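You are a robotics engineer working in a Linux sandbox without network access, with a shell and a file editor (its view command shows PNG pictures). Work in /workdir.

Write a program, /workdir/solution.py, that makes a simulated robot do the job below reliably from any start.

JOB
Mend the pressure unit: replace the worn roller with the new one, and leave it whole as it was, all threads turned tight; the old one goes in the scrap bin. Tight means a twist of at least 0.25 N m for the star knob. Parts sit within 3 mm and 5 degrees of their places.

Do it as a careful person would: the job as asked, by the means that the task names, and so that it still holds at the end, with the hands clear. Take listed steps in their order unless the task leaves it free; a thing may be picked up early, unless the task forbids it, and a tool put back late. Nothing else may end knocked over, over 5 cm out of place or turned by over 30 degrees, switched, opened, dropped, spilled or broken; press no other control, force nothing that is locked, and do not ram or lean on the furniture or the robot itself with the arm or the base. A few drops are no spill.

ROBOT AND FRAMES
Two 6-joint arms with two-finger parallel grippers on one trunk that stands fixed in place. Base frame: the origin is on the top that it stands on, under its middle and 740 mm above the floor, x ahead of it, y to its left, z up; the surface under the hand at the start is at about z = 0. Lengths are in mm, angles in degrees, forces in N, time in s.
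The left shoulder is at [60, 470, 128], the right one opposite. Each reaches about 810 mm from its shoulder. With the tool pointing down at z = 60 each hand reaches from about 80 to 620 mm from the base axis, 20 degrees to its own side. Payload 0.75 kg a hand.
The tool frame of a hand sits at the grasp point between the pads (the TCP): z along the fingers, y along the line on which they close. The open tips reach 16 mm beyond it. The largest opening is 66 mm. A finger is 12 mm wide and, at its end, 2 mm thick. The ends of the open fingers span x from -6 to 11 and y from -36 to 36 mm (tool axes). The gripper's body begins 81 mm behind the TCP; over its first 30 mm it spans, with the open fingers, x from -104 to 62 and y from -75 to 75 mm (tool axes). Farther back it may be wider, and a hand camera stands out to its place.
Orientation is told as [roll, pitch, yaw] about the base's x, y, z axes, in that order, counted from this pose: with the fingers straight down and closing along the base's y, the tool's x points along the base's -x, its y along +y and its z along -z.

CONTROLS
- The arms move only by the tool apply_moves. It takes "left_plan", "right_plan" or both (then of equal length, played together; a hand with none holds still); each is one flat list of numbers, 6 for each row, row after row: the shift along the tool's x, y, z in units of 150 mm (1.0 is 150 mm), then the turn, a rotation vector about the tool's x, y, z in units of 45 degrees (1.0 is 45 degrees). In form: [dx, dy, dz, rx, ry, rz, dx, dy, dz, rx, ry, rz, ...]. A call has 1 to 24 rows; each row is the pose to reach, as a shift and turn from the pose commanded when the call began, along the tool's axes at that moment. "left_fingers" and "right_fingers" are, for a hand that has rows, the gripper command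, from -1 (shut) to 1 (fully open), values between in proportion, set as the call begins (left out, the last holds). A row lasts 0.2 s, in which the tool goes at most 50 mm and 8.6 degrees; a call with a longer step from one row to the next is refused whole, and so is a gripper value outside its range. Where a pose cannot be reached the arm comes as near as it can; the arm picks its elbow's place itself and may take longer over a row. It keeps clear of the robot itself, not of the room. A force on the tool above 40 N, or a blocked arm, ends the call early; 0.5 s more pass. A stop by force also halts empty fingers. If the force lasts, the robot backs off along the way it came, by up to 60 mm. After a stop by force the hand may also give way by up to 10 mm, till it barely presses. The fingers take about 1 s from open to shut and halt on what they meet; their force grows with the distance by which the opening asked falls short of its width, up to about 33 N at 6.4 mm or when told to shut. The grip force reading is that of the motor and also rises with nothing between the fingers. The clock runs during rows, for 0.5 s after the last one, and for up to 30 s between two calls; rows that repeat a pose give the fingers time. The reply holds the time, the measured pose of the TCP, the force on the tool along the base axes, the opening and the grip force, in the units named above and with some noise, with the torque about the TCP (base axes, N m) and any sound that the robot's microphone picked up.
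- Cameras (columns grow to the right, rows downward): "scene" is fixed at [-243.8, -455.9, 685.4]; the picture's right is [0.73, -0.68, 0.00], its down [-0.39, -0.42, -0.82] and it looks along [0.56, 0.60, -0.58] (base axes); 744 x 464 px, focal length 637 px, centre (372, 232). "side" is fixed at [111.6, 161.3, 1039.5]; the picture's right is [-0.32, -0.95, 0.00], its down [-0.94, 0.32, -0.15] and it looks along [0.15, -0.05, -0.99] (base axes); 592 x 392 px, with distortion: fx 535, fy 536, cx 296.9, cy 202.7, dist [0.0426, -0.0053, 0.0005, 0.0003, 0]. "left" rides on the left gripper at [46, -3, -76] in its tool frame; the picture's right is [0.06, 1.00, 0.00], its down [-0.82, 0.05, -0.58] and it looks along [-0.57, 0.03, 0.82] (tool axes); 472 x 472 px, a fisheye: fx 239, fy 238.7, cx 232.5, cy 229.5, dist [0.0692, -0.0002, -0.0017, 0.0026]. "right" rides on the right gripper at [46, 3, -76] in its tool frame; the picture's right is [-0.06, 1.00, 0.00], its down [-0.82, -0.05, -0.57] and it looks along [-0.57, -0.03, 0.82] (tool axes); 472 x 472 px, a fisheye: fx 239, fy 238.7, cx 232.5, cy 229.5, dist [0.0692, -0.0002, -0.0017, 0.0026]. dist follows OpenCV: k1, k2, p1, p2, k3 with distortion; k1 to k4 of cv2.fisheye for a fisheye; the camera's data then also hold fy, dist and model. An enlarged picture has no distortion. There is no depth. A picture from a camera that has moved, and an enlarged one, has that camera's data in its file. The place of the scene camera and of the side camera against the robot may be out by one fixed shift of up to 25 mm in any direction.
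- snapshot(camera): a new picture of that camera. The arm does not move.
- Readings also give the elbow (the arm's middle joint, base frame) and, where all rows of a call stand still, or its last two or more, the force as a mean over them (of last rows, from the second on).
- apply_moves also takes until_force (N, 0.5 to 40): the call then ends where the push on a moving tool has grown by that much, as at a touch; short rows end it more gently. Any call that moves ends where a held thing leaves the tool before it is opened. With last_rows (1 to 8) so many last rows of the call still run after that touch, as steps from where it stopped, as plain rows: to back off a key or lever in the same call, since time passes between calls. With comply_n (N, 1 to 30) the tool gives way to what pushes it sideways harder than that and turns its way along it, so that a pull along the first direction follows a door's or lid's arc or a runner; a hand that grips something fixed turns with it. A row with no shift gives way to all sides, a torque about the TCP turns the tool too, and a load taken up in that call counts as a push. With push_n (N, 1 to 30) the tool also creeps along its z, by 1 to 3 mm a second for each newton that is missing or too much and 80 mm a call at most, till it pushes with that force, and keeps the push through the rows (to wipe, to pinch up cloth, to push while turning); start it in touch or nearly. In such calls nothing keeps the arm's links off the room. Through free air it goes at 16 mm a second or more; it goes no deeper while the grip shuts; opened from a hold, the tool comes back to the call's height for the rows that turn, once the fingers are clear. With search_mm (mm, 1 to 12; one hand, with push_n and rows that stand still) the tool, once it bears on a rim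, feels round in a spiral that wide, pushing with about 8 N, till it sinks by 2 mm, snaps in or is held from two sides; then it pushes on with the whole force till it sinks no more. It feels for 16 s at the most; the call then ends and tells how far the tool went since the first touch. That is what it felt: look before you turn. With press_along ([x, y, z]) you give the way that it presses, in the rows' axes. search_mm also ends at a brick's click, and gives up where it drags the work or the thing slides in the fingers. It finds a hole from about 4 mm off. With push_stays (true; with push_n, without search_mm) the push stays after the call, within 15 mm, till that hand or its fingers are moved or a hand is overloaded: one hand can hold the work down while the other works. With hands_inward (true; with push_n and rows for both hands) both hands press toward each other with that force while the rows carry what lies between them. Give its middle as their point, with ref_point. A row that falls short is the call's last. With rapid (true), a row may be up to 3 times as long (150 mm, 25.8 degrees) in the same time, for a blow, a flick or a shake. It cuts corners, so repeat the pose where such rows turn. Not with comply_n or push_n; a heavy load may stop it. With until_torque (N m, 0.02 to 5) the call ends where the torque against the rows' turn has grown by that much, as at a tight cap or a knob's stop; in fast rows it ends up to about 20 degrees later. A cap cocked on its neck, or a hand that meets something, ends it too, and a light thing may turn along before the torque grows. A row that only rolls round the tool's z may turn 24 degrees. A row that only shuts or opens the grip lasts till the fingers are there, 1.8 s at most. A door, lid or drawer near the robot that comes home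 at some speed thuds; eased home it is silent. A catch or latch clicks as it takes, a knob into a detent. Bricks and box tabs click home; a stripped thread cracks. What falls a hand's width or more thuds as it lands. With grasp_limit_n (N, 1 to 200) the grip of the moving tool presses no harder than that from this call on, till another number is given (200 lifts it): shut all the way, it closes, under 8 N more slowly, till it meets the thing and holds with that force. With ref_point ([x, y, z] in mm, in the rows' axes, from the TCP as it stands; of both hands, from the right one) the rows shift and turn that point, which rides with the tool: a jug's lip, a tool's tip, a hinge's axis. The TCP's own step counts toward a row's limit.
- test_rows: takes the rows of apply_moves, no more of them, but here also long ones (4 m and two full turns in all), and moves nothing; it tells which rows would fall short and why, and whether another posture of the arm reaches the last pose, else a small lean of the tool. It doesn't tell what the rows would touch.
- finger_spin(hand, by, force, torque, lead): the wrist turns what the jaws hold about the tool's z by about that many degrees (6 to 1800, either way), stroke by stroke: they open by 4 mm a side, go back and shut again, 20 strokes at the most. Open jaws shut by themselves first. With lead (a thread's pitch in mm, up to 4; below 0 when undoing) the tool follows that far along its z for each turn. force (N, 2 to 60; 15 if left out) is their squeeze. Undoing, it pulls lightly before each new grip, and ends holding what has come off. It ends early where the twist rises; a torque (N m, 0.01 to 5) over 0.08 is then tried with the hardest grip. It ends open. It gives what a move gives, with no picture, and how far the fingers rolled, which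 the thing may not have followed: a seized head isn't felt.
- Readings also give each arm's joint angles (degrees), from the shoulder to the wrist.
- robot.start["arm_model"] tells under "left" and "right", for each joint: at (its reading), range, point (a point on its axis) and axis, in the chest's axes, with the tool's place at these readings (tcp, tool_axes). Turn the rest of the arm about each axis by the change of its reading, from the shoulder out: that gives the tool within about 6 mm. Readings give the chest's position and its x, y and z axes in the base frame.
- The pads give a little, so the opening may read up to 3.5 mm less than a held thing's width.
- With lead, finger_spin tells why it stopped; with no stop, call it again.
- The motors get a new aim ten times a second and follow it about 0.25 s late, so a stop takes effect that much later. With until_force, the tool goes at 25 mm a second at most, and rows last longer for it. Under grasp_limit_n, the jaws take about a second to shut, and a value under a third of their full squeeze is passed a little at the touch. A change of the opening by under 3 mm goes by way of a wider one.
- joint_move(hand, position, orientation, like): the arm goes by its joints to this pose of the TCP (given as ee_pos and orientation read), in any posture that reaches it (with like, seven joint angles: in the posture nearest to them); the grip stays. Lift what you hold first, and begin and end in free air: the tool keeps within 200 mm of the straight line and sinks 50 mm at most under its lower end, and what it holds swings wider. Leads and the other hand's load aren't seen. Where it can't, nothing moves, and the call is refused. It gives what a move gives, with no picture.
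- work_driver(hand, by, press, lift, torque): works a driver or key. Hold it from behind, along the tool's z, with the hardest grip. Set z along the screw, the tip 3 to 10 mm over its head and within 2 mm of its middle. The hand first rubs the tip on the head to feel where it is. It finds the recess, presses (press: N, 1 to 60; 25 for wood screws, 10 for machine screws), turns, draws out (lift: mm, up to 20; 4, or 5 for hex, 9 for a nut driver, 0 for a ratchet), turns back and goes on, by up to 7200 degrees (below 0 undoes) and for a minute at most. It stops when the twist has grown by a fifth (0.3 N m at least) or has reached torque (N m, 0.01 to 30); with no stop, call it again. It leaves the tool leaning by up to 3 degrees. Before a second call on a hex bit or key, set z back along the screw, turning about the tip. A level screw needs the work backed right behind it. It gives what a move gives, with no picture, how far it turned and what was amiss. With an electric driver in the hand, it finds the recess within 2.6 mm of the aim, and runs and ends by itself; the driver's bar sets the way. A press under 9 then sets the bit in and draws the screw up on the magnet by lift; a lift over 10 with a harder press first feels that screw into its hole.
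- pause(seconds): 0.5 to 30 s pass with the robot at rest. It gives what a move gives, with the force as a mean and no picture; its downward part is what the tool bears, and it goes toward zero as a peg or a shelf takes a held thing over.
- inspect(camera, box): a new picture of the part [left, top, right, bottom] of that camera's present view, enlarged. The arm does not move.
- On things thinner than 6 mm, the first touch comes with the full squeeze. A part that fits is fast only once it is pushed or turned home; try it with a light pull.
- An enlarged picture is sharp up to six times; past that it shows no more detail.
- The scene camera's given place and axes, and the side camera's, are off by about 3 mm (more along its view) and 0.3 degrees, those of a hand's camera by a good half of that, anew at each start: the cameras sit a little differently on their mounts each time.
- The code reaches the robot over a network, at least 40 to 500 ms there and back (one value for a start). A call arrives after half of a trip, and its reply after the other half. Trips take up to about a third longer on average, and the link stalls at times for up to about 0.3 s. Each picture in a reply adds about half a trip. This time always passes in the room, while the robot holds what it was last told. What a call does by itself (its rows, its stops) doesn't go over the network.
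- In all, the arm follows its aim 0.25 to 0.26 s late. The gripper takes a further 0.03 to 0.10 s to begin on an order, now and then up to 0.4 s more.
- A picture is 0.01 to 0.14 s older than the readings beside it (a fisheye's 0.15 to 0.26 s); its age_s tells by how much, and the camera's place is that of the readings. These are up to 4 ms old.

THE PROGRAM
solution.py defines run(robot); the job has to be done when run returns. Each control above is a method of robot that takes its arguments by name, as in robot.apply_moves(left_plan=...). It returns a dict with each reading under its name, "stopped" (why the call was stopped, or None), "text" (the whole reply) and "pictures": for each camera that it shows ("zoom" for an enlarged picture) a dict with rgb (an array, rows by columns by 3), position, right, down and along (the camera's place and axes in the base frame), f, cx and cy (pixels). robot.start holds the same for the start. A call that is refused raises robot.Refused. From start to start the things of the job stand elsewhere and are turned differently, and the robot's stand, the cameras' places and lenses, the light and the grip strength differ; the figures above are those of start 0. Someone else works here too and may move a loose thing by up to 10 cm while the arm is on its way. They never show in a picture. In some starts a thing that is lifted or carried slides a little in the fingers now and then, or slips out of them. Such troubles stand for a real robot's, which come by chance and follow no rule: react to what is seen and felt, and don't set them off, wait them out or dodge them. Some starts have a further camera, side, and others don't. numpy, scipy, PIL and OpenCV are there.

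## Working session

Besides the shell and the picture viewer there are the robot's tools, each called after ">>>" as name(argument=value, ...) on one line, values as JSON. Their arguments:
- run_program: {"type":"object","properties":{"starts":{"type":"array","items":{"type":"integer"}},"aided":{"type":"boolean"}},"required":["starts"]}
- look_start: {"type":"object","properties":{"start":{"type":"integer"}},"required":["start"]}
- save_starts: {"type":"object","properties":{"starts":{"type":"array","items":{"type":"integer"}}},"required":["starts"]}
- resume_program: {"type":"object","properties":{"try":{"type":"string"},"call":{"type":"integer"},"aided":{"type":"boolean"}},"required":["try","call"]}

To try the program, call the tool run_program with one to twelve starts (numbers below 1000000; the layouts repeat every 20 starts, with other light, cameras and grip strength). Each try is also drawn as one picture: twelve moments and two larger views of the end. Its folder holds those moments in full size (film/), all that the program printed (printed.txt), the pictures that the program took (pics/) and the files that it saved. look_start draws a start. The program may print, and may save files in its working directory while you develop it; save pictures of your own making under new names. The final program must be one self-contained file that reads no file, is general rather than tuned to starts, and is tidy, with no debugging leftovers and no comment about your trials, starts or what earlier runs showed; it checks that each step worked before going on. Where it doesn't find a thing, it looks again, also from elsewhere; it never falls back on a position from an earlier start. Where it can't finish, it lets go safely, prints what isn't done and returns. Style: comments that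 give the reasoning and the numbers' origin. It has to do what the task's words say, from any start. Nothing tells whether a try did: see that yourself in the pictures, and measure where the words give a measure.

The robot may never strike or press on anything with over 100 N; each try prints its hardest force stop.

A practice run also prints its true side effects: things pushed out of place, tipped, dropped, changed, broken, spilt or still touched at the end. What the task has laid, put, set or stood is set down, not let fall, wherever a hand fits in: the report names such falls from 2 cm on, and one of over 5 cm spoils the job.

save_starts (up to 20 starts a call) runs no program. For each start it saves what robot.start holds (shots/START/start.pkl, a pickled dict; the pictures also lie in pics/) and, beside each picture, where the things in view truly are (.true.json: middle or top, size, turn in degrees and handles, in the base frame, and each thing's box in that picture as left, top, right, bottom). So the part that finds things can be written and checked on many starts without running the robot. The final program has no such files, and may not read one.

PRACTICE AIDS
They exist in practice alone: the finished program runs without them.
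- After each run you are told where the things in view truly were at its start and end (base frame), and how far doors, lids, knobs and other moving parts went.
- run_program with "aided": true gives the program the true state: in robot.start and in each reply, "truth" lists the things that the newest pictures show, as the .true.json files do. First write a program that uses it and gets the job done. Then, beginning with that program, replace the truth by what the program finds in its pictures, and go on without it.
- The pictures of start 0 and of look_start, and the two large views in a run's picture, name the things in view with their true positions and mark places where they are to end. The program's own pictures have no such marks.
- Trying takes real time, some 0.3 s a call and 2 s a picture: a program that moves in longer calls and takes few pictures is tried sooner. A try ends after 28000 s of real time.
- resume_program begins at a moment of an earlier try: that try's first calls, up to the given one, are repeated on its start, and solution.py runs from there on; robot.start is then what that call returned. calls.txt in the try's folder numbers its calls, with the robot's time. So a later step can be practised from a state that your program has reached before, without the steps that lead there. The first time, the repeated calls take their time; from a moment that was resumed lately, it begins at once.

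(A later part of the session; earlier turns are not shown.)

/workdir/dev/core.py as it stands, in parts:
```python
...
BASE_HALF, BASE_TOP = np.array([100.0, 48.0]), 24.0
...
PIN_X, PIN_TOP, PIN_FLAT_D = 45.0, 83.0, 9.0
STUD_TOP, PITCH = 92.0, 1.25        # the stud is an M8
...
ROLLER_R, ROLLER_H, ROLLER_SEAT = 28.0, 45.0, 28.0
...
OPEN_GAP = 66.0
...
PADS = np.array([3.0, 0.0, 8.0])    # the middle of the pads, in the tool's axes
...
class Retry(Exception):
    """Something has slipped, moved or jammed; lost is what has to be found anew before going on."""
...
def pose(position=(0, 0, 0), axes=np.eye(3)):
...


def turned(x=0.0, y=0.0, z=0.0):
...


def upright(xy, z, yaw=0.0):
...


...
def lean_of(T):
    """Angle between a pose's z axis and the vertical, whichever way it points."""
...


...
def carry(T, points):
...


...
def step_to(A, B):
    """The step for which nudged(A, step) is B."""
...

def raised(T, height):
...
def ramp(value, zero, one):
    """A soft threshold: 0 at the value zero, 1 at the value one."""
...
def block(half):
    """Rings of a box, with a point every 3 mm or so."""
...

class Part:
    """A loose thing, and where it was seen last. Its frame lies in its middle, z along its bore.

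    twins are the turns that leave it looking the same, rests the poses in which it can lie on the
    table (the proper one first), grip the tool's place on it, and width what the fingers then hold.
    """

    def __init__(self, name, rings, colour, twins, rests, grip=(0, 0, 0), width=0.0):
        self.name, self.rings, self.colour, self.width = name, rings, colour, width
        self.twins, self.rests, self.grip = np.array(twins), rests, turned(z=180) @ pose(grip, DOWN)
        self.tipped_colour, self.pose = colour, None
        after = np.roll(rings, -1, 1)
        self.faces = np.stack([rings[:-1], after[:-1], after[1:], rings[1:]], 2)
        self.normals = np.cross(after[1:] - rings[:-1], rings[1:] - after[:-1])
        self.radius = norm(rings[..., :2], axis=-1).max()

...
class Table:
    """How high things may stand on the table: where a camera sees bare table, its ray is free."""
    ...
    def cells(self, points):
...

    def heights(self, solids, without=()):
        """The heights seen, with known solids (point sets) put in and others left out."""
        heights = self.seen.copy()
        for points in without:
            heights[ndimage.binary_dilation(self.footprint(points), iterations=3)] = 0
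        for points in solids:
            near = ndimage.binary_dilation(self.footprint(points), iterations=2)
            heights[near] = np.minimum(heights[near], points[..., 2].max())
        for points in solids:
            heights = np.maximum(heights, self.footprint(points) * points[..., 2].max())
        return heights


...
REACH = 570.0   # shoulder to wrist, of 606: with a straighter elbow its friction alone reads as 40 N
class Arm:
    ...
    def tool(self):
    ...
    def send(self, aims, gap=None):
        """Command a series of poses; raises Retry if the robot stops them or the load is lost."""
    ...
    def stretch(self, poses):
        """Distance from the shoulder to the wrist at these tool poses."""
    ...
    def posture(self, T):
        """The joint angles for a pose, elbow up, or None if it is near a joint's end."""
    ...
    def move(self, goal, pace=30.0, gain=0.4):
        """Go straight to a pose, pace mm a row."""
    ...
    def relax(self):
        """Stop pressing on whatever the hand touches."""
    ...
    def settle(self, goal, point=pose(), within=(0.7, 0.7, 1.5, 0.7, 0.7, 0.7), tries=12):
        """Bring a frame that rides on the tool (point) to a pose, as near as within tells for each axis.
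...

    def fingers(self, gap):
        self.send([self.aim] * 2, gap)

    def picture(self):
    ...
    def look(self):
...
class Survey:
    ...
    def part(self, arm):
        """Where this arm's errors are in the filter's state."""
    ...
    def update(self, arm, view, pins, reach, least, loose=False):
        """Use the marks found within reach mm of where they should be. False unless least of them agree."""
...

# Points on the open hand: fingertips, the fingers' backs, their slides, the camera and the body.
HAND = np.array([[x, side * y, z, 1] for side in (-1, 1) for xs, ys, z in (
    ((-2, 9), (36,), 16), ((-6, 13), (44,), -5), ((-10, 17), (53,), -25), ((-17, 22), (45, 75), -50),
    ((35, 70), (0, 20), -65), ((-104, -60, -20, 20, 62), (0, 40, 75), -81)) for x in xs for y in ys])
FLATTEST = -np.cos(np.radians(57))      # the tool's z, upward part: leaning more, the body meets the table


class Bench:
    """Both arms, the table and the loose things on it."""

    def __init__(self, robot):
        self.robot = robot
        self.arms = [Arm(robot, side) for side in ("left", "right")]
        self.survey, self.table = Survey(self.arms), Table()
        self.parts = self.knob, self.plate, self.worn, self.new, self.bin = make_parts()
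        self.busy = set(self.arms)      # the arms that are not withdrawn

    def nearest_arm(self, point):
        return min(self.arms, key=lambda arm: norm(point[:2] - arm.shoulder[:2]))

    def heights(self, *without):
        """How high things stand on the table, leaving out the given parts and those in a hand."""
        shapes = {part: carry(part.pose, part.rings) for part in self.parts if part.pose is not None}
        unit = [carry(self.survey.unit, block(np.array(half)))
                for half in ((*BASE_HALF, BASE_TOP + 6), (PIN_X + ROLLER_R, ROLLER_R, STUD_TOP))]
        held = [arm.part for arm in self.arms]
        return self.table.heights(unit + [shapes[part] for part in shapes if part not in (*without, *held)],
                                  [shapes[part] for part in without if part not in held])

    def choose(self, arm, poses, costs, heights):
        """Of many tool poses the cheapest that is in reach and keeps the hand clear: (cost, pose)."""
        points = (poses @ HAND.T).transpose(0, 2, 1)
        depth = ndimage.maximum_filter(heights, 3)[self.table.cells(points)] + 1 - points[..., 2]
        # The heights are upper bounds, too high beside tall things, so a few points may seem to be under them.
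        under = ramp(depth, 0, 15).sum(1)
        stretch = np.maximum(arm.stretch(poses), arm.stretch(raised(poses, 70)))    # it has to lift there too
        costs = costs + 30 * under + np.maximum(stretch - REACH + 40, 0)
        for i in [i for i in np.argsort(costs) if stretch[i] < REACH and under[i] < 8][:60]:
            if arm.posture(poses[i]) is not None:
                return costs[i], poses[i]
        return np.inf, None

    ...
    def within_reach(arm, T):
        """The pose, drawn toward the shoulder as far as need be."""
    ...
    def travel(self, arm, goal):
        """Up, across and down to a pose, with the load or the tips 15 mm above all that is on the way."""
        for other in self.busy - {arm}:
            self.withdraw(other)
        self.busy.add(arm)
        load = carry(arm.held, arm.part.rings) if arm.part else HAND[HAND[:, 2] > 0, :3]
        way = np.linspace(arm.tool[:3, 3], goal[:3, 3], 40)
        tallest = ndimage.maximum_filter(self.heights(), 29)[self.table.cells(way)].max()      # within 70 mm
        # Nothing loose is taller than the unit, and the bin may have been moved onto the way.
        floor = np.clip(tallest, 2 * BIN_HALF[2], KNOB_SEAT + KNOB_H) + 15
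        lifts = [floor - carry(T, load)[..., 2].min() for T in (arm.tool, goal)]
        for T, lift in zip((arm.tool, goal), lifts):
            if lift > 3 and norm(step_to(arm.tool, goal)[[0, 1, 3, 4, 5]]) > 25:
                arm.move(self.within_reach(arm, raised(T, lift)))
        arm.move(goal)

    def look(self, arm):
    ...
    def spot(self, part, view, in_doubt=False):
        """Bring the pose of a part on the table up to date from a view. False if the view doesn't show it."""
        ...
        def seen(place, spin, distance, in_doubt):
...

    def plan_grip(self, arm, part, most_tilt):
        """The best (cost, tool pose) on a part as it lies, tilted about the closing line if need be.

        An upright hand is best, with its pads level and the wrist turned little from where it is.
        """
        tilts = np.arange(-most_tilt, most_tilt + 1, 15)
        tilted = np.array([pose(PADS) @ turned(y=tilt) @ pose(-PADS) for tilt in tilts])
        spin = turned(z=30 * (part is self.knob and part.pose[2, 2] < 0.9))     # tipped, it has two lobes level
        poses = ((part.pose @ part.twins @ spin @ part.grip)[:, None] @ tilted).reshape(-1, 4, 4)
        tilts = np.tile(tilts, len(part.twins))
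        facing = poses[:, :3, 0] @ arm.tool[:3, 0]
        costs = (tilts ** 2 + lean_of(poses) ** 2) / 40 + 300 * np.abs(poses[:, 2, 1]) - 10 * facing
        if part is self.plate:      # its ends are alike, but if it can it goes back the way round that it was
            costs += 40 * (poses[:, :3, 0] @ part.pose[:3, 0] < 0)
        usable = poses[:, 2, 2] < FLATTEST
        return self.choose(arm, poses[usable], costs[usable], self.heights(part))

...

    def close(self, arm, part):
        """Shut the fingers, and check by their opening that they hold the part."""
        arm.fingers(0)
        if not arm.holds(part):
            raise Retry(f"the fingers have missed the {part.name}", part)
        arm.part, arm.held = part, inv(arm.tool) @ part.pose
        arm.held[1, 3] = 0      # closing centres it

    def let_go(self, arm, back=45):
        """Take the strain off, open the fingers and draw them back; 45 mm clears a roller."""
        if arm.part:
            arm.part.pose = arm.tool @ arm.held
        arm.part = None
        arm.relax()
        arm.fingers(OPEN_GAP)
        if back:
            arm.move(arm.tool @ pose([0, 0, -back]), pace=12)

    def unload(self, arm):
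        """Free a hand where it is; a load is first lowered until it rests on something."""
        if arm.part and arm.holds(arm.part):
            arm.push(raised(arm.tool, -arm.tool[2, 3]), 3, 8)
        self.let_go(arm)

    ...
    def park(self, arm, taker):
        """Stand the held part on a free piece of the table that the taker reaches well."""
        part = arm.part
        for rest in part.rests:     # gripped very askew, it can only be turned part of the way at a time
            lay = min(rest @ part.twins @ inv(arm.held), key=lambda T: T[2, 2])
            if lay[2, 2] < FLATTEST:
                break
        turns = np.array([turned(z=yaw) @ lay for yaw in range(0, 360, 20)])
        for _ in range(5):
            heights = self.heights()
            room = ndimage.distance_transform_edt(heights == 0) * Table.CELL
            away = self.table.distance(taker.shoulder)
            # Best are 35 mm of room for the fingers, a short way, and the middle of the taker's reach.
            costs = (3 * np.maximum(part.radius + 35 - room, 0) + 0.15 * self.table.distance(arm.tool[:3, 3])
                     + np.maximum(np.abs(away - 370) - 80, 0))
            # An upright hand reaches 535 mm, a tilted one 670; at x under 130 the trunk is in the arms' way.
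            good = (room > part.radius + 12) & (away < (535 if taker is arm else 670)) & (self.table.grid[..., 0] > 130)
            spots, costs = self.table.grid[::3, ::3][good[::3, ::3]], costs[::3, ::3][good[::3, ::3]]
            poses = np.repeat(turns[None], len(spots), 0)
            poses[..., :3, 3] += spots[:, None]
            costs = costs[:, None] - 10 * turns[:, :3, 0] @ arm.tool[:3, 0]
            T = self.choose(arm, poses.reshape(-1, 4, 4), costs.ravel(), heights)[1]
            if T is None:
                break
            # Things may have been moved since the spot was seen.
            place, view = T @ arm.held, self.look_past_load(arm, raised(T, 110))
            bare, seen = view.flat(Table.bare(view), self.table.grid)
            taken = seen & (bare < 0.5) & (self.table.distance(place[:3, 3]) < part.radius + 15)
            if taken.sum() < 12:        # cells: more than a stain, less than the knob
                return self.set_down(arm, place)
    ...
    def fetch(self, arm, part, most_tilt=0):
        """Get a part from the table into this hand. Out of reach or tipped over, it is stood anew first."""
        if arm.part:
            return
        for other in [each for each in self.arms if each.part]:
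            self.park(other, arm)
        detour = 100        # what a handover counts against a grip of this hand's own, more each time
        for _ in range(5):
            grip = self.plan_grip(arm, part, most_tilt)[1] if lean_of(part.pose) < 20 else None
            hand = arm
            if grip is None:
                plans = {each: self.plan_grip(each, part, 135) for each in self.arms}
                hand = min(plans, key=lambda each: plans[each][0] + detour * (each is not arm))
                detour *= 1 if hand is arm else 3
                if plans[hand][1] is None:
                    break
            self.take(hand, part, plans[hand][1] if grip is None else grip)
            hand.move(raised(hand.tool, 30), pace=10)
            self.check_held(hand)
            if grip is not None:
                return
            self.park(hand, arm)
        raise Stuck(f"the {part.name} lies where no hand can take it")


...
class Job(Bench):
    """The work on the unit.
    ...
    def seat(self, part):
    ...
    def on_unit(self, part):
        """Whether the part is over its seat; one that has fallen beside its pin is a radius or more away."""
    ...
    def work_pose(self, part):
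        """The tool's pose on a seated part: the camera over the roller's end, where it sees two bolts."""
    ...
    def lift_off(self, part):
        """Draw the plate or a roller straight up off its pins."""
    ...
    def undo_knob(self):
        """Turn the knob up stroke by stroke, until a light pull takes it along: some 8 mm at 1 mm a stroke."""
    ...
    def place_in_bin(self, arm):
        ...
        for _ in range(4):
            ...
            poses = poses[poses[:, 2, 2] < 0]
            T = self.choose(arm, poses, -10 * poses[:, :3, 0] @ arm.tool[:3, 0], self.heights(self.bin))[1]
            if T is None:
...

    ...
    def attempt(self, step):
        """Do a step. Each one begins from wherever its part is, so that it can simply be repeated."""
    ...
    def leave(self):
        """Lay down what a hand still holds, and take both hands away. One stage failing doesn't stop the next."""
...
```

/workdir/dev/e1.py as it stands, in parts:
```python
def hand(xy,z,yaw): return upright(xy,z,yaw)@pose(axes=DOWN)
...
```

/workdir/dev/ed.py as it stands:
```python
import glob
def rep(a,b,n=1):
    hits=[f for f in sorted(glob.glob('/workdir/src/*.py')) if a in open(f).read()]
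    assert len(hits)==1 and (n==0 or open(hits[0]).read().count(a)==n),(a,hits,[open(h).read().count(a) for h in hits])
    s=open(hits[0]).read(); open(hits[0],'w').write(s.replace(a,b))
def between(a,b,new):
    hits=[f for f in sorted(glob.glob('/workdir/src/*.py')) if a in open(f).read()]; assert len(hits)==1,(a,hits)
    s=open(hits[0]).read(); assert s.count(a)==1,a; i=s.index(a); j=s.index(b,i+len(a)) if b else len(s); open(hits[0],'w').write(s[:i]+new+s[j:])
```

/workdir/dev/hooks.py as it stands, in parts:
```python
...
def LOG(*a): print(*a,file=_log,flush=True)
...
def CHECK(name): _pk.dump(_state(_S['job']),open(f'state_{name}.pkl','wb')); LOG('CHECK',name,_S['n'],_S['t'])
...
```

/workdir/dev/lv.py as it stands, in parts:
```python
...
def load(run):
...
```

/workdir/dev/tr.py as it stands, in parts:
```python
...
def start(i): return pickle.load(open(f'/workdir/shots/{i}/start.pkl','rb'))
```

View /workdir/runs/029_start51/film.png

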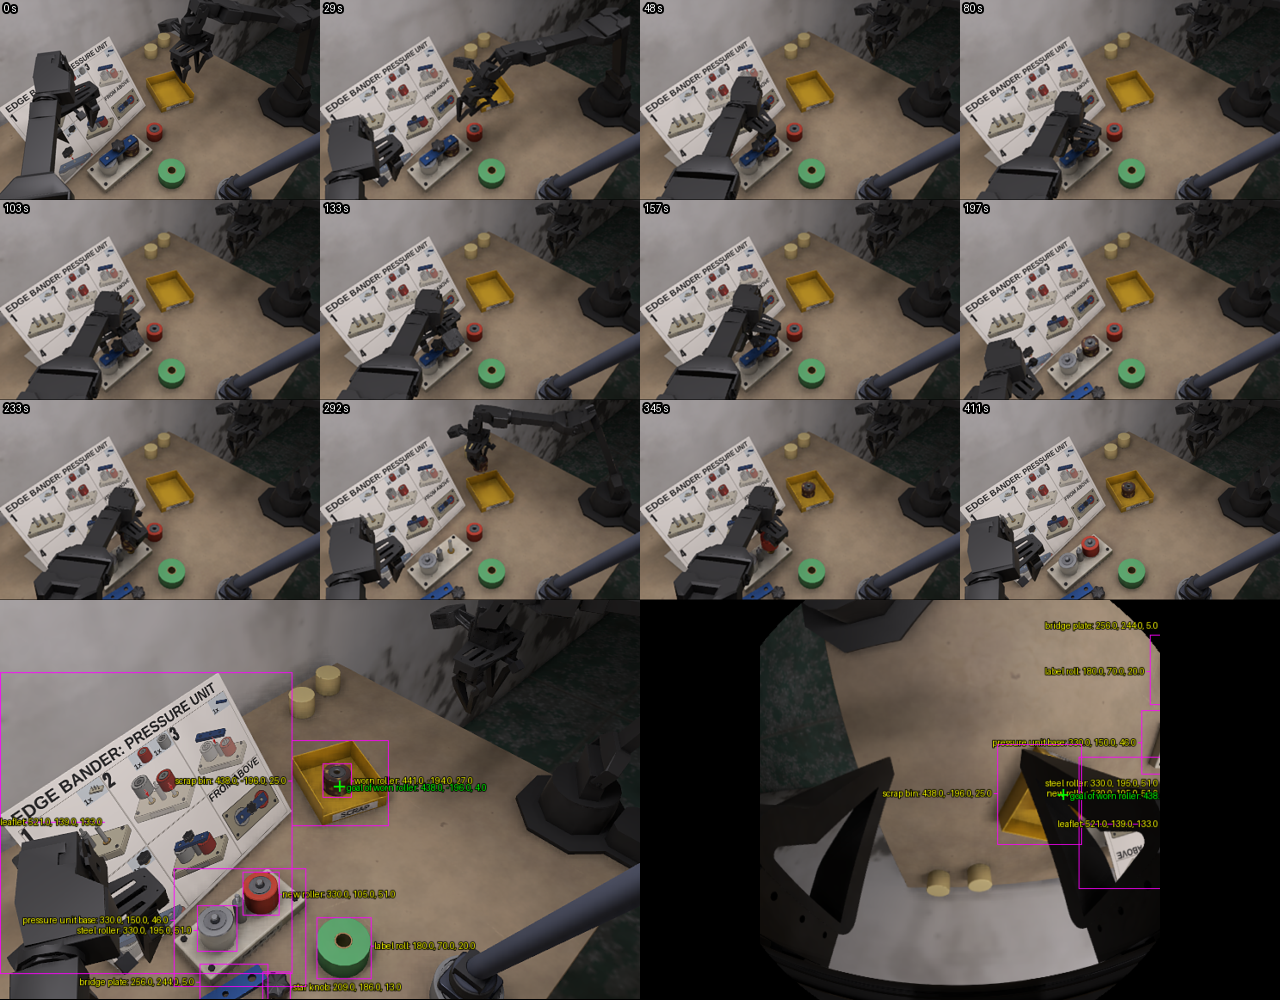

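```bash
cd /workdir; ls runs/029_start51/pics | tail -40 | grep png | tr '\n' ' '; tail -62 runs/029_start51/calls.txt | cut -c1-80 | tr '\n' ';'; cat dev/lg.py; python3 dev/mk.py
```

```text
173_left.png 177_left.png 189_right.png 192_right.png 195_right.png 201_right.png 205_right.png 208_right.png 215_right.png 221_left.png 224_left.png 230_left.png 235_left.png 238_left.png 261_left.png 267_left.png 271_left.png 280_left.png 288_left.png 296_left.png 202 334.1 s apply_moves;203 335.8 s apply_moves;204 335.9 s snapshot;205 337.4 s apply_moves;206 338.6 s apply_moves;207 339.9 s apply_moves;208 341.1 s apply_moves;209 342.4 s apply_moves;210 343.7 s apply_moves;211 344.9 s apply_moves;212 346.2 s apply_moves;213 347.4 s apply_moves;214 348.7 s apply_moves;215 349.9 s apply_moves;216 351.2 s apply_moves;217 352.4 s apply_moves;218 353.7 s apply_moves;219 355.0 s apply_moves;220 356.2 s apply_moves;221 357.5 s apply_moves;222 358.7 s apply_moves;223 360.0 s apply_moves;224 361.2 s apply_moves;225 362.5 s apply_moves;226 362.6 s snapshot;227 363.7 s apply_moves;228 364.9 s apply_moves;229 367.0 s apply_moves;230 368.4 s apply_moves;231 368.5 s snapshot;232 370.1 s apply_moves;233 372.6 s apply_moves;234 374.3 s apply_moves;235 374.5 s snapshot;236 375.9 s apply_moves;237 377.3 s apply_moves;238 378.2 s apply_moves;239 379.2 s apply_moves;240 381.3 s apply_moves;241 382.2 s joint_move;242 383.4 s apply_moves;243 383.6 s snapshot;244 385.0 s apply_moves;245 386.4 s apply_moves;246 387.8 s apply_moves;247 388.8 s apply_moves;248 390.9 s apply_moves;249 391.7 s joint_move;250 393.0 s apply_moves;251 393.2 s snapshot;252 394.6 s apply_moves;253 396.0 s apply_moves;254 396.9 s apply_moves;255 397.9 s apply_moves;256 400.0 s apply_moves;257 400.8 s joint_move;258 402.1 s apply_moves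;259 402.2 s snapshot;260 403.6 s apply_moves;261 405.4 s apply_moves;262 407.4 s apply_moves;263 411.1 s apply_moves;"""lg.py run [depth] [from to]: log digest"""
import sys,re,glob
for f in sorted(glob.glob(f'/workdir/runs/{sys.argv[1]}/log.txt')):
    print('=====',f.split('/')[-2]); mode=sys.argv[2] if len(sys.argv)>2 else '!'; a,b=map(int,sys.argv[3:5]) if len(sys.argv)>3 else (0,9999); n=0
    for l in open(f):
        m=re.match(r'#(\d+)',l)
        if m: n=int(m[1])
        if not a<=n<=b: continue
        l=re.sub(r' +',' ',l.rstrip()).replace('[ ','[').replace('.0,',',').replace('.0]',']'); d=len(re.match(r'[<>]*',l)[0]); D=int((re.findall(r'\d',mode) or [0])[0])
        if l.startswith('!!') or 'Error' in l or 'Refused:' in l or 0<d<=D or 'c' in mode and l.startswith('#') and ' view ' not in l or 'f' in mode and l.startswith(' . fit') or 'u' in mode and l.startswith(' . up') or 't' in mode and 'TRUTH' in l or 'k' in mode and 'TRUTH star' in l or 'x' in mode and l.startswith('X'): print(l[:220])
```

```bash
cd /workdir; python3 - <<'EOF'
import cv2,numpy as np
ims=[cv2.imread(f'runs/029_start51/pics/{n}_left.png') for n in ('271','280','296')]
cv2.imwrite('view/a.png',np.hstack(ims))
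EOF
```

```text
(no output)
```

View /workdir/view/a.png

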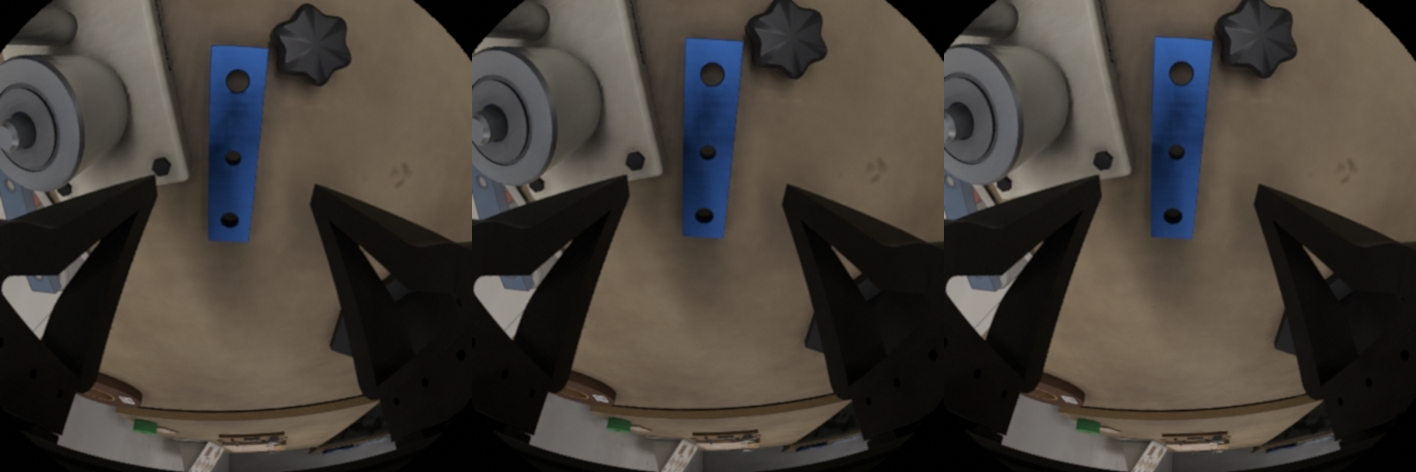

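>>> run_program(starts=[51], aided=true)

```text
start 51: the program ran to its end; ended at 623 s after 407 calls; force stops 0; side effects: none; picture: runs/030_start51/film.png
truly, at the start (base frame, mm): steel roller middle [330.0, 195.0, 51.0], turned -90.0 degrees; new roller middle [331.0, -5.0, 23.0], turned -144.0 degrees; bridge plate middle [330.0, 150.0, 79.0], turned -90.0 degrees; star knob middle [330.0, 150.0, 96.0], turned -90.0 degrees; worn roller middle [330.0, 105.0, 51.0], turned -90.0 degrees; scrap bin top [438.0, -196.0, 4.0], turned -112.0 degrees; pressure unit base middle [330.0, 150.0, 46.0], turned -90.0 degrees; leaflet middle [521.0, 139.0, 133.0], turned -81.0 degrees; label roll middle [180.0, 70.0, 20.0], turned -90.0 degrees; scrap bin middle [438.0, -196.0, 25.0], turned -112.0 degrees
truly, at the end (base frame, mm): steel roller middle [330.0, 195.0, 51.0], turned -90.0 degrees; new roller middle [330.0, 105.0, 51.0], turned -40.0 degrees; bridge plate middle [330.0, 150.0, 79.0], turned -90.0 degrees; star knob middle [330.0, 150.0, 96.0], turned 29.0 degrees; worn roller middle [440.0, -195.0, 27.0], turned -156.0 degrees; scrap bin top [438.0, -196.0, 4.0], turned -112.0 degrees; pressure unit base middle [330.0, 150.0, 46.0], turned -90.0 degrees; scrap bin middle [438.0, -196.0, 25.0], turned -112.0 degrees; leaflet middle [521.0, 139.0, 133.0], turned -81.0 degrees; label roll middle [180.0, 70.0, 20.0], turned -90.0 degrees
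Trying again, as the new roller has moved.
The unit is mended, and the worn roller is in the scrap bin.
calls 407 t 623.2 cpu 15
```

```bash
cd /workdir; cat dev/inj.py; grep CHECK runs/030_start51/log.txt; sed -n 100,128p runs/029_start51/calls.txt | tr '\n' ';'; echo; python3 dev/lg.py 030_start51 3c 106 126 | cut -c1-130
```

```text
# fault injection: (part name, step index, nth check_held in that step, extra lift); chosen by layout
_INJ={259:('star knob',1,1,12),147:('star knob',1,1,20),281:('star knob',1,1,6),292:('star knob',1,1,30),
      436:('bridge plate',2,1,10),239:('bridge plate',2,1,25),333:('worn roller',3,1,10),326:('worn roller',3,1,25)}
_ch=Bench.check_held
def _chk(s,arm):
    v=_ch(s,arm)
    key=[round(t['centre'][0]) for t in s.robot.start['truth'] if t['name']=='new roller'][0]
    name,step,nth,h=_INJ[key]
    if arm.part.name==name and step in _S:
        _S['k']=_S.get('k',0)+1
        if _S['k']==nth:
            p=arm.part; arm.move(raised(arm.tool,h)); arm.part=None; LOG('!! INJECT',_S['n']); arm.fingers(66); arm.move(raised(arm.tool,40)); arm.fingers(0); arm.part=p; print('drop',name,h,_S['truth'][name]); _S['stop']=step
            raise Retry('injected')
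    return v
Bench.check_held=_chk
_at=Job.attempt
def _att(s,step):
    if 'stop' in _S: raise Stuck('test over')
    return _at(s,step)
Job.attempt=_att
CHECK 0 0 0.0
CHECK 1 23 40.2
CHECK 2 102 182.5
CHECK 3 128 218.0
CHECK 4 199 318.8
CHECK 5 259 408.5
CHECK 6 290 448.6
CHECK end 407 623.2
100 182.0 s apply_moves;101 184.2 s apply_moves;102 185.9 s apply_moves;103 187.1 s apply_moves;104 188.4 s apply_moves;105 189.7 s apply_moves;106 190.9 s apply_moves;107 192.2 s apply_moves;108 193.4 s apply_moves;109 193.6 s snapshot;110 195.0 s apply_moves;111 197.4 s apply_moves;112 198.2 s apply_moves;113 200.1 s apply_moves;114 202.1 s apply_moves;115 203.0 s joint_move;116 207.9 s apply_moves;117 208.0 s snapshot;118 213.0 s apply_moves;119 214.3 s apply_moves;120 214.4 s snapshot;121 216.1 s apply_moves;122 218.3 s apply_moves;123 220.5 s apply_moves;124 221.7 s apply_moves;125 223.0 s apply_moves;126 224.2 s apply_moves;127 225.5 s apply_moves;128 226.7 s apply_moves;
===== 030_start51
#106 188.1 l {plan: 3} -> [330.5 149.4 128.5] [0.2 -0.1 90.6] F[1.5 -2.0 5] Tz 0.05 gap 66.1
#107 190.3 l {plan: 8} -> [330.5 149.3 90.3] [0.1 -0.1 90.7] F[2.3 -1.6 4.9] Tz 0.03 gap 66.1
#108 192.0 l {plan: 2, fingers: -1.0} -> [330.1 149.4 88.5] [-0.0 -0.0 90.6] F[3.5 -3.3 9.1] Tz 0.0 gap 29.8
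#109 193.2 l {plan: 3} -> [330.6 149.7 91.8] [-0.0 -0.0 90.6] F[-0.3 0.2 -7.5] Tz -0.06 gap 29.8
#110 194.5 l {plan: 3} -> [330.4 150.1 96.3] [-0.0 -0.0 90.6] F[-0.1 0.1 -7.3] Tz -0.03 gap 29.8
#111 195.7 l {plan: 3} -> [330.7 149.2 101] [-0.0 -0.0 90.6] F[0.2 0.3 -6.7] Tz -0.05 gap 29.8
#112 197.0 l {plan: 3} -> [330.6 149.4 106] [0.0 0.0 90.5] F[-1.0 0.8 -6.9] Tz -0.02 gap 29.8
#113 198.2 l {plan: 3} -> [330.0 149.8 111.9] [0.0 0.0 90.6] F[-1.1 1.0 -7.9] Tz -0.01 gap 29.8
#114 199.5 l {plan: 3} -> [330.1 149.2 117.8] [0.0 0.0 90.5] F[0.0 1.4 -6.7] Tz 0.0 gap 29.8
>>> park left left #115 t199.5
#116 201.1 l {plan: 3} -> [330.2 149.5 122.5] [0.1 0.1 90.2] F[-1.2 0.4 -7.3] Tz -0.03 gap 29.8
#117 204.2 l {plan: 12} -> [292.0 404.5 124.2] [0.1 -0.1 99.9] F[8.7 -4.6 -1] Tz 0.02 gap 29.8
#119 206.3 l {plan: 6} -> [299.9 362.8 80.6] [0.1 0.1 99.9] F[1.5 -0.4 4.9] Tz -0.02 gap 29.8
#120 208.0 l {plan: 5} -> [300.1 363.0 35.7] [0.2 0.1 99.8] F[2.7 -1.8 3] Tz 0.03 gap 29.8
#122 209.9 l {plan: 5} -> [299.9 363.7 21.4] [0.5 0.3 99.9] F[1.6 0.0 4.3] Tz -0.06 gap 29.8
#123 211.2 l {plan: 3} -> [299.0 363.5 18.2] [0.8 -0.3 100] F[-4.9 3.2 1.9] Tz 0.04 gap 29.8
#124 212.4 l {plan: 3} -> [300.0 362.6 17.4] [0.5 0.0 99.9] F[1.4 -1.2 3.7] Tz -0.01 gap 29.8
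#125 213.7 l {plan: 3} -> [300.0 362.6 17.2] [0.5 0.0 99.9] F[-0.5 -1.9 17] Tz 0.0 gap 29.8
#126 214.5 l {plan: 1} -> [299.9 362.8 17.4] [0.4 -0.1 99.9] F[-1.4 1.4 6.6] Tz 0.02 gap 29.7
```

```bash
cd /workdir/dev; cat > /tmp/p1.py <<'EOF'
from ed import *
between('''# Points on the open hand''','''FLATTEST =''','')
rep('''the body meets the table
''','''the body meets the table


def hand_points(gap):
    """Points on the hand at this opening: the fingers' backs from the tips up, their slides, camera and body."""
    backs = [((-2 - 0.17 * up, 9 + 0.2 * up), (gap / 2 + 3 + 0.38 * up,), 16 - up) for up in range(0, 57, 8)]
    rest = [((-17, 22), (gap / 2 + 12, gap / 2 + 42), -50), ((35, 70), (0, 20), -65),
            ((-104, -60, -20, 20, 62), (0, 40, 75), -81)]
    return np.array([[x, side * y, z] for xs, ys, z in backs + rest for side in (-1, 1) for x in xs for y in ys])
''')
between('''    def heights(self, *without):
''','''        stretch = np.maximum(arm.stretch(poses)''','''    def solids(self, without=None):
        """(rings, pose) of the base, the row of pins, the steel roller and the parts that are not in a hand."""
        unit, held = self.survey.unit, [arm.part for arm in self.arms]
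        return [(block(np.r_[BASE_HALF, BASE_TOP]), unit), (block(np.array([PIN_X + 6, 9, STUD_TOP])), unit),
                (self.new.rings, unit @ pose([-PIN_X, 0, ROLLER_SEAT + ROLLER_H / 2])),
                *((each.rings, each.pose) for each in self.parts
                  if each.pose is not None and each not in (without, *held))]

    def heights(self):
        return self.table.heights([carry(T, rings) for rings, T in self.solids()])

    def choose(self, arm, poses, costs, target):
        """Of many tool poses for taking or placing a part, the cheapest in reach with the hand clear: (cost, pose)."""
        points = poses[:, None, :3, 3] + hand_points(target.opening) @ poses[:, :3, :3].transpose(0, 2, 1)
        solids = self.solids(target)
        room = np.min([clearance(rings, T, points).min(1) for rings, T in solids], 0)
        # Of other things there are only upper bounds, too high beside tall ones: a few points may seem to be under.
        others = self.table.other_heights([carry(T, rings) for rings, T in self.solids()])
        under = ramp(ndimage.maximum_filter(others, 3)[self.table.cells(points)] + 1 - points[..., 2], 0, 15).sum(1)
''')
rep('''        costs = costs + 30 * under + np.maximum(stretch - REACH + 40, 0)
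        for i in [i for i in np.argsort(costs) if stretch[i] < REACH and under[i] < 8][:60]:
''','''        costs = costs + 20 * under + 60 * ramp(room, 6, 1) + np.maximum(stretch - REACH + 40, 0)
        for i in [i for i in np.argsort(costs) if stretch[i] < REACH and under[i] < 10 and room[i] > 1][:60]:
''')
between('''    def heights(self, solids, without=()):
''','''        for points in solids:
            near =''','''    def other_heights(self, solids):
        """The heights seen, less the known solids (point sets) and the 15 mm that they hide around them."""
        return self.seen * ~ndimage.binary_dilation(sum(map(self.footprint, solids)), iterations=3)

    def heights(self, solids):
        """The heights seen, with the known solids put in."""
        heights = self.seen.copy()
''')
rep('''class Part:
''','''def clearance(rings, T, points):
    """How far points are outside a box or a round body at pose T, at least."""
    local = np.abs(carry(inv(T), points))
    return np.maximum((local - np.abs(rings).max((0, 1))).max(-1),
                      norm(local[..., :2], axis=-1) - norm(rings[..., :2], axis=-1).max())


class Part:
''')
rep('''        self.tipped_colour, self.pose = colour, None
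''','''        self.opening = min(np.max(width) + 12, OPEN_GAP)    # to take it: the arm's scatter, and no more room
        self.tipped_colour, self.pose = colour, None
''')
rep('''HAND[HAND[:, 2] > 0, :3]''','''hand_points(arm.gap)[:4]''')
rep('''costs[usable], self.heights(part))''','''costs[usable], part)''')
rep('''costs.ravel(), heights)[1]''','''costs.ravel(), part)[1]''')
rep('''arm.tool[:3, 0], self.heights(self.bin))[1]''','''arm.tool[:3, 0], self.bin)[1]''')
rep('''            heights = self.heights()
            room = ndimage.distance_transform_edt(heights == 0) * Table.CELL
''','''            room = ndimage.distance_transform_edt(self.heights() == 0) * Table.CELL
''')
EOF
python3 - < /tmp/p1.py; cd ..; python3 dev/mk.py; python3 dev/vf.py 030_start51:27,28,33,34 
```

```text
(no output)
```

View /workdir/view/a.png

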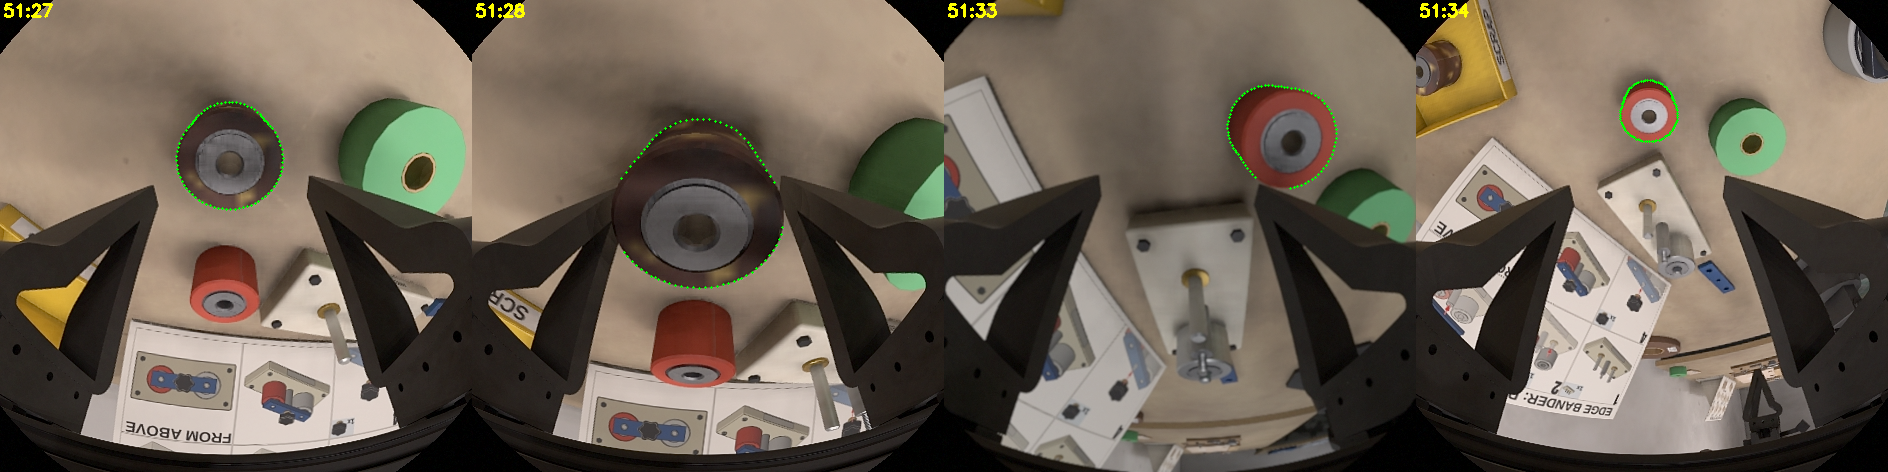

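```bash
cd /workdir/dev; cat > /tmp/p1.py <<'EOF'
from ed import *
rep('''        points = poses[:, None, :3, 3] + hand_points(target.opening) @ poses[:, :3, :3].transpose(0, 2, 1)
        solids = self.solids(target)
        room = np.min([clearance(rings, T, points).min(1) for rings, T in solids], 0)
''','''        hand = hand_points((arm.part or target).opening)
        points = poses[:, None, :3, 3] + hand @ poses[:, :3, :3].transpose(0, 2, 1)
        room = np.min([clearance(rings, T, points).min(1) for rings, T in self.solids(without=target)], 0)
''')
between('''    def plan_grip(self, arm, part, most_tilt):
''','''    def close(self, arm, part):''','''    def plan_grip(self, arm, part, most_tilt, shifts=(0,)):
        """The best (cost, tool pose) on a part as it lies: if need be, tilted about the closing line or shifted.

        An upright hand on its middle is best, with the pads level and the wrist turned little from where it is.
        """
        ways = np.array(list(itertools.product(range(-most_tilt, most_tilt + 1, 15), shifts)))
        changes = np.array([pose(PADS + [shift, 0, 0]) @ turned(y=tilt) @ pose(-PADS) for tilt, shift in ways])
        spin = turned(z=30 * (part is self.knob and part.pose[2, 2] < 0.9))     # tipped, it has two lobes level
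        poses = ((part.pose @ part.twins @ spin @ part.grip)[:, None] @ changes).reshape(-1, 4, 4)
        costs = ((np.tile(norm(ways, axis=1), len(part.twins)) ** 2 + lean_of(poses) ** 2) / 40
                 + 300 * np.abs(poses[:, 2, 1]) - 10 * poses[:, :3, 0] @ arm.tool[:3, 0])
        if part is self.plate:      # its ends are alike, but if it can it goes back the way round that it was
            costs += 40 * (poses[:, :3, 0] @ part.pose[:3, 0] < 0)
        for T in self.failed_grips:
            costs += 100 * (norm(poses[:, :3, 3] - T[:3, 3], axis=1) < 10) * (np.abs(poses[:, :3, 1] @ T[:3, 1]) > 0.9)
        usable = poses[:, 2, 2] < FLATTEST
        return self.choose(arm, poses[usable], costs[usable], part)

    def take(self, arm, part, grip):
        """Close the fingers on a part, looking from 60 mm away and again with them around it."""
        def corrected(grip):
            before = part.pose
            if not self.spot(part, self.look(arm)):
                raise Retry(f"the {part.name} is gone", part)
            moved = norm(step_to(before, part.pose))
            if moved > 25:      # the grip has to be planned anew; seen at the picture's edge, it needs a better look
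                raise Retry(f"the {part.name} has moved", part if moved > 50 else None)
            return part.pose @ inv(before) @ grip

        self.travel(arm, raised(grip @ pose([0, 0, -30]), 30))
        grip = corrected(grip)
        self.failed_grips.append(grip)      # until it has worked
        arm.move(grip @ pose([0, 0, -40]))
        arm.fingers(part.opening)
        arm.move(grip @ pose([0, 0, -3]), pace=5)
        arm.settle(corrected(grip), within=(1, 1, 1, 1.5, 1.5, 2))
        self.close(arm, part)
        self.failed_grips.pop()

''')
rep('''        self.busy = set(self.arms)      # the arms that are not withdrawn
''','''        self.busy = set(self.arms)      # the arms that are not withdrawn
        self.failed_grips = []
''')
between('''        arm.relax()
        arm.fingers(OPEN_GAP)
''','''    def unload(''','''        arm.relax()
        if back:
            arm.fingers(min(arm.gap + 16, OPEN_GAP))    # there may be no room for more
            arm.move(arm.tool @ pose([0, 0, -back]), pace=12)
        arm.fingers(OPEN_GAP)

''')
rep('''    def fingers(self, gap):
        self.send([self.aim] * 2, gap)
''','''    def fingers(self, gap):
        self.send([self.aim] * 2, gap)
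''')
EOF
python3 - < /tmp/p1.py; cd ..; python3 dev/mk.py
cat > dev/pg.py <<'EOF'
"""replay grip plans on saved states"""
import sys,glob,pickle,time; sys.path.insert(0,'/workdir/dev')
from core import *
np.set_printoptions(precision=0,suppress=True,linewidth=200,floatmode='fixed')
class R: pass
def job_at(run,k):
    st=pickle.load(open(f'{run}/state_{k}.pkl','rb')); r=R(); r.start=pickle.load(open(f"/workdir/shots/{int(run.split('start')[1])%20}/start.pkl",'rb')); job=Job(r)
    for a,d in zip(job.arms,st['arms']): vars(a).update(d); a.part=None; a.q=a.posture(d['aim']) if a.posture(d['aim']) is not None else a.q
    vars(job.survey).update(st['survey']); job.table.seen=st['seen'].astype(float); job.fitter=job.arms[st['fitter']]
    for p,T in zip(job.parts,st['poses']): p.pose=T
    return job
def margins(job,T,part):
    P=carry(T,hand_points(part.opening)); room=min(clearance(r,S,P).min() for r,S in job.solids(part))
    o=job.table.other_heights([carry(S,r) for r,S in job.solids()])
    return room,ramp(ndimage.maximum_filter(o,3)[job.table.cells(P)]+1-P[:,2],0,15).sum()
if __name__=='__main__':
  for g in sys.argv[1:]:
    for run in sorted(glob.glob('/workdir/runs/'+g)):
        out=[]
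        for k,i in ((4,3),(5,1),(6,0)):
            try: job=job_at(run,k)
            except FileNotFoundError: continue
            p=job.parts[i]; t=time.time(); c,T=job.plan_grip(job.fitter,p,0); tag=''
            if T is None: c,T=min((job.plan_grip(a,p,135) for a in job.arms),key=lambda x:x[0]); tag='*'
            out.append(f'{p.name[-5:]}{tag} c{c:.0f} '+('NONE' if T is None else 'room %.0f under %.1f'%margins(job,T,p))+(f' {time.time()-t:.1f}s' if tag else ''))
        print(run[-11:],' | '.join(out))
EOF
python3 dev/pg.py '018*' '020*' '017*'
```

```text
018_start11 oller* c5 room 34 under 0.0 0.1s | plate c-9 room 58 under 0.0 |  knob c-10 room 16 under 0.0
018_start13 oller c40 room 18 under 0.0 | plate c-9 room 60 under 0.0 |  knob c-10 room 17 under 0.0
018_start14 oller* c8 room 40 under 0.0 0.1s | plate c-8 room 44 under 0.0 |  knob c-9 room 17 under 0.0
018_start17 oller* c32 room 25 under 0.0 0.1s | plate c-9 room 58 under 0.0 |  knob c-8 room 9 under 0.0
018_start19 oller* c-9 room 40 under 0.0 0.1s
018_start23 oller* c-7 room 20 under 0.0 0.1s | plate c-6 room 57 under 0.2 |  knob c-9 room 12 under 0.0
018_start24 oller* c28 room 33 under 0.0 0.1s | plate c-9 room 58 under 0.0 |  knob c-10 room 9 under 0.0
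018_start26 oller* c-6 room 17 under 0.0 0.1s | plate c-10 room 58 under 0.0 |  knob c-8 room 13 under 0.0
018_start35 oller* c-7 room 15 under 0.0 0.1s | plate c-6 room 57 under 0.1 |  knob c-9 room 18 under 0.0
/018_start7 oller* c2 room 11 under 0.0 0.1s | plate c-9 room 59 under 0.0 |  knob c-10 room 10 under 0.0
/018_start8 oller* c-8 room 25 under 0.0 0.1s | plate c-10 room 59 under 0.0 |  knob c-9 room 8 under 0.0
/018_start9 oller* c2 room 23 under 0.0 0.1s | plate c-5 room 57 under 0.2 |  knob c-9 room 17 under 0.0
020_start19 oller c30 room 44 under 0.0 | plate c-10 room 58 under 0.0 |  knob c-9 room 13 under 0.0
020_start40 oller c12 room 18 under 0.0 | plate c-7 room 58 under 0.1 |  knob c-9 room 20 under 0.0
020_start41 oller* c2 room 44 under 0.0 0.1s | plate c-6 room 58 under 0.1 |  knob c-8 room 14 under 0.0
020_start42 oller* c-8 room 17 under 0.0 0.1s | plate c-9 room 43 under 0.0 |  knob c-0 room 20 under 0.5
020_start43 oller* c-9 room 34 under 0.0 0.1s | plate c-4 room 57 under 0.2 |  knob c-9 room 13 under 0.0
020_start44 oller* c25 room 32 under 0.0 0.1s | plate c-9 room 59 under 0.0 |  knob c-10 room 12 under 0.0
020_start45 oller c10 room 32 under 0.0 | plate c-9 room 58 under 0.0 |  knob c-9 room 8 under 0.0
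020_start46 oller* c-10 room 18 under 0.0 0.1s | plate c-9 room 60 under 0.0 |  knob c-8 room 11 under 0.0
020_start47 oller* c2 room 13 under 0.0 0.1s | plate c-8 room 58 under 0.0 |  knob c-9 room 11 under 0.0
020_start48 oller* c-8 room 21 under 0.0 0.1s | plate c-10 room 59 under 0.0 |  knob c-10 room 10 under 0.0
020_start49 oller* c3 room 28 under 0.0 0.1s | plate c-5 room 57 under 0.2 |  knob c-10 room 18 under 0.0
020_start50 oller c13 room 45 under 0.0 | plate c-10 room 58 under 0.0 |  knob c-10 room 18 under 0.0
017_start21 oller* c2 room 31 under 0.0 0.1s | plate c-9 room 59 under 0.0 |  knob c-9 room 14 under 0.0
017_start32 oller c123 room 17 under 5.0 | plate c2 room 56 under 0.5 |  knob c-9 room 9 under 0.0
```

```bash
cd /workdir/dev; cat > /tmp/p1.py <<'EOF'
from ed import *
rep('''                plans = {each: self.plan_grip(each, part, 135) for each in self.arms}
''','''                plans = {each: self.plan_grip(each, part, 135, shifts) for each in self.arms}
''')
rep('''        detour = 100 ''','''        shifts = range(-50, 51, 25) if part is self.plate else (0,)
        detour = 100 ''')
rep('''Out of reach or tipped over, it is stood anew first.''','''Far off, cramped or tipped over, it is stood anew first.''')
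EOF
python3 - < /tmp/p1.py; cat > inj2.py <<'EOF'
# drop test: each part is dropped near the unit again and again, and fetched back
import os
_N=dict(knob=3,plate=4,worn=3)
def _drops(job,key,rng):
    part=getattr(job,key); arm=job.fitter
    def get():
        if not arm.part and job.on_unit(part):
            job.undo_knob() if key=='knob' else job.lift_off(part)
        job.fetch(arm,part)
    for i in range(_N[key]+1):
        v0=_S['v']
        try:
            if job.lost: job.attempt(job.recover)
            job.attempt(get)
        except Stuck as e:
            print(f'  FAILED v{v0}-{_S["v"]}',e); job.lost=[]; job.leave()
            for a in job.arms: a.stops=0
            part.pose=upright([100,500],20); return
        if i==_N[key]: break
        d,th=rng.uniform(15,85),rng.uniform(0,360)
        xy=job.seat(part)[:2,3]+d*np.array([np.cos(np.radians(th)),np.sin(np.radians(th))])
        T=job.work_pose(part).copy(); T[:2,3]=xy; T[2,3]=107+part.rests[0][2,3]+part.grip[2,3]; T=T@turned(z=rng.uniform(-15,15))
        job.travel(arm,job.within_reach(arm,T)); part.pose=arm.tool@arm.held; arm.part=None; LOG('!! INJECT',_S['n'])
        arm.fingers(66); arm.move(job.within_reach(arm,raised(arm.tool,45))); arm.fingers(66); arm.look()
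        c,yaw,tilt=_S['truth'][part.name]; print(key,f'v{_S["v"]}',np.round(carry(inv(job.survey.unit),c)).astype(int),'tilt',round(tilt))
        job.lost=[part]; CHECK(f'{key}{i}')
    job.attempt(lambda: arm.part and job.park(arm,arm))
def _run(robot):
    job=Job(robot); job.attempt(job.survey_table); rng=np.random.default_rng(int(robot.start['pictures']['left']['rgb'].sum()))
    for key in _N: _drops(job,key,rng)
_print=print
def print(*a): LOG('!!P',*a); str(a[0]).startswith('Trying') or _print(*a)
EOF
cd ..; python3 dev/mk.py dev/inj2.py
```

```text
(no output)
```

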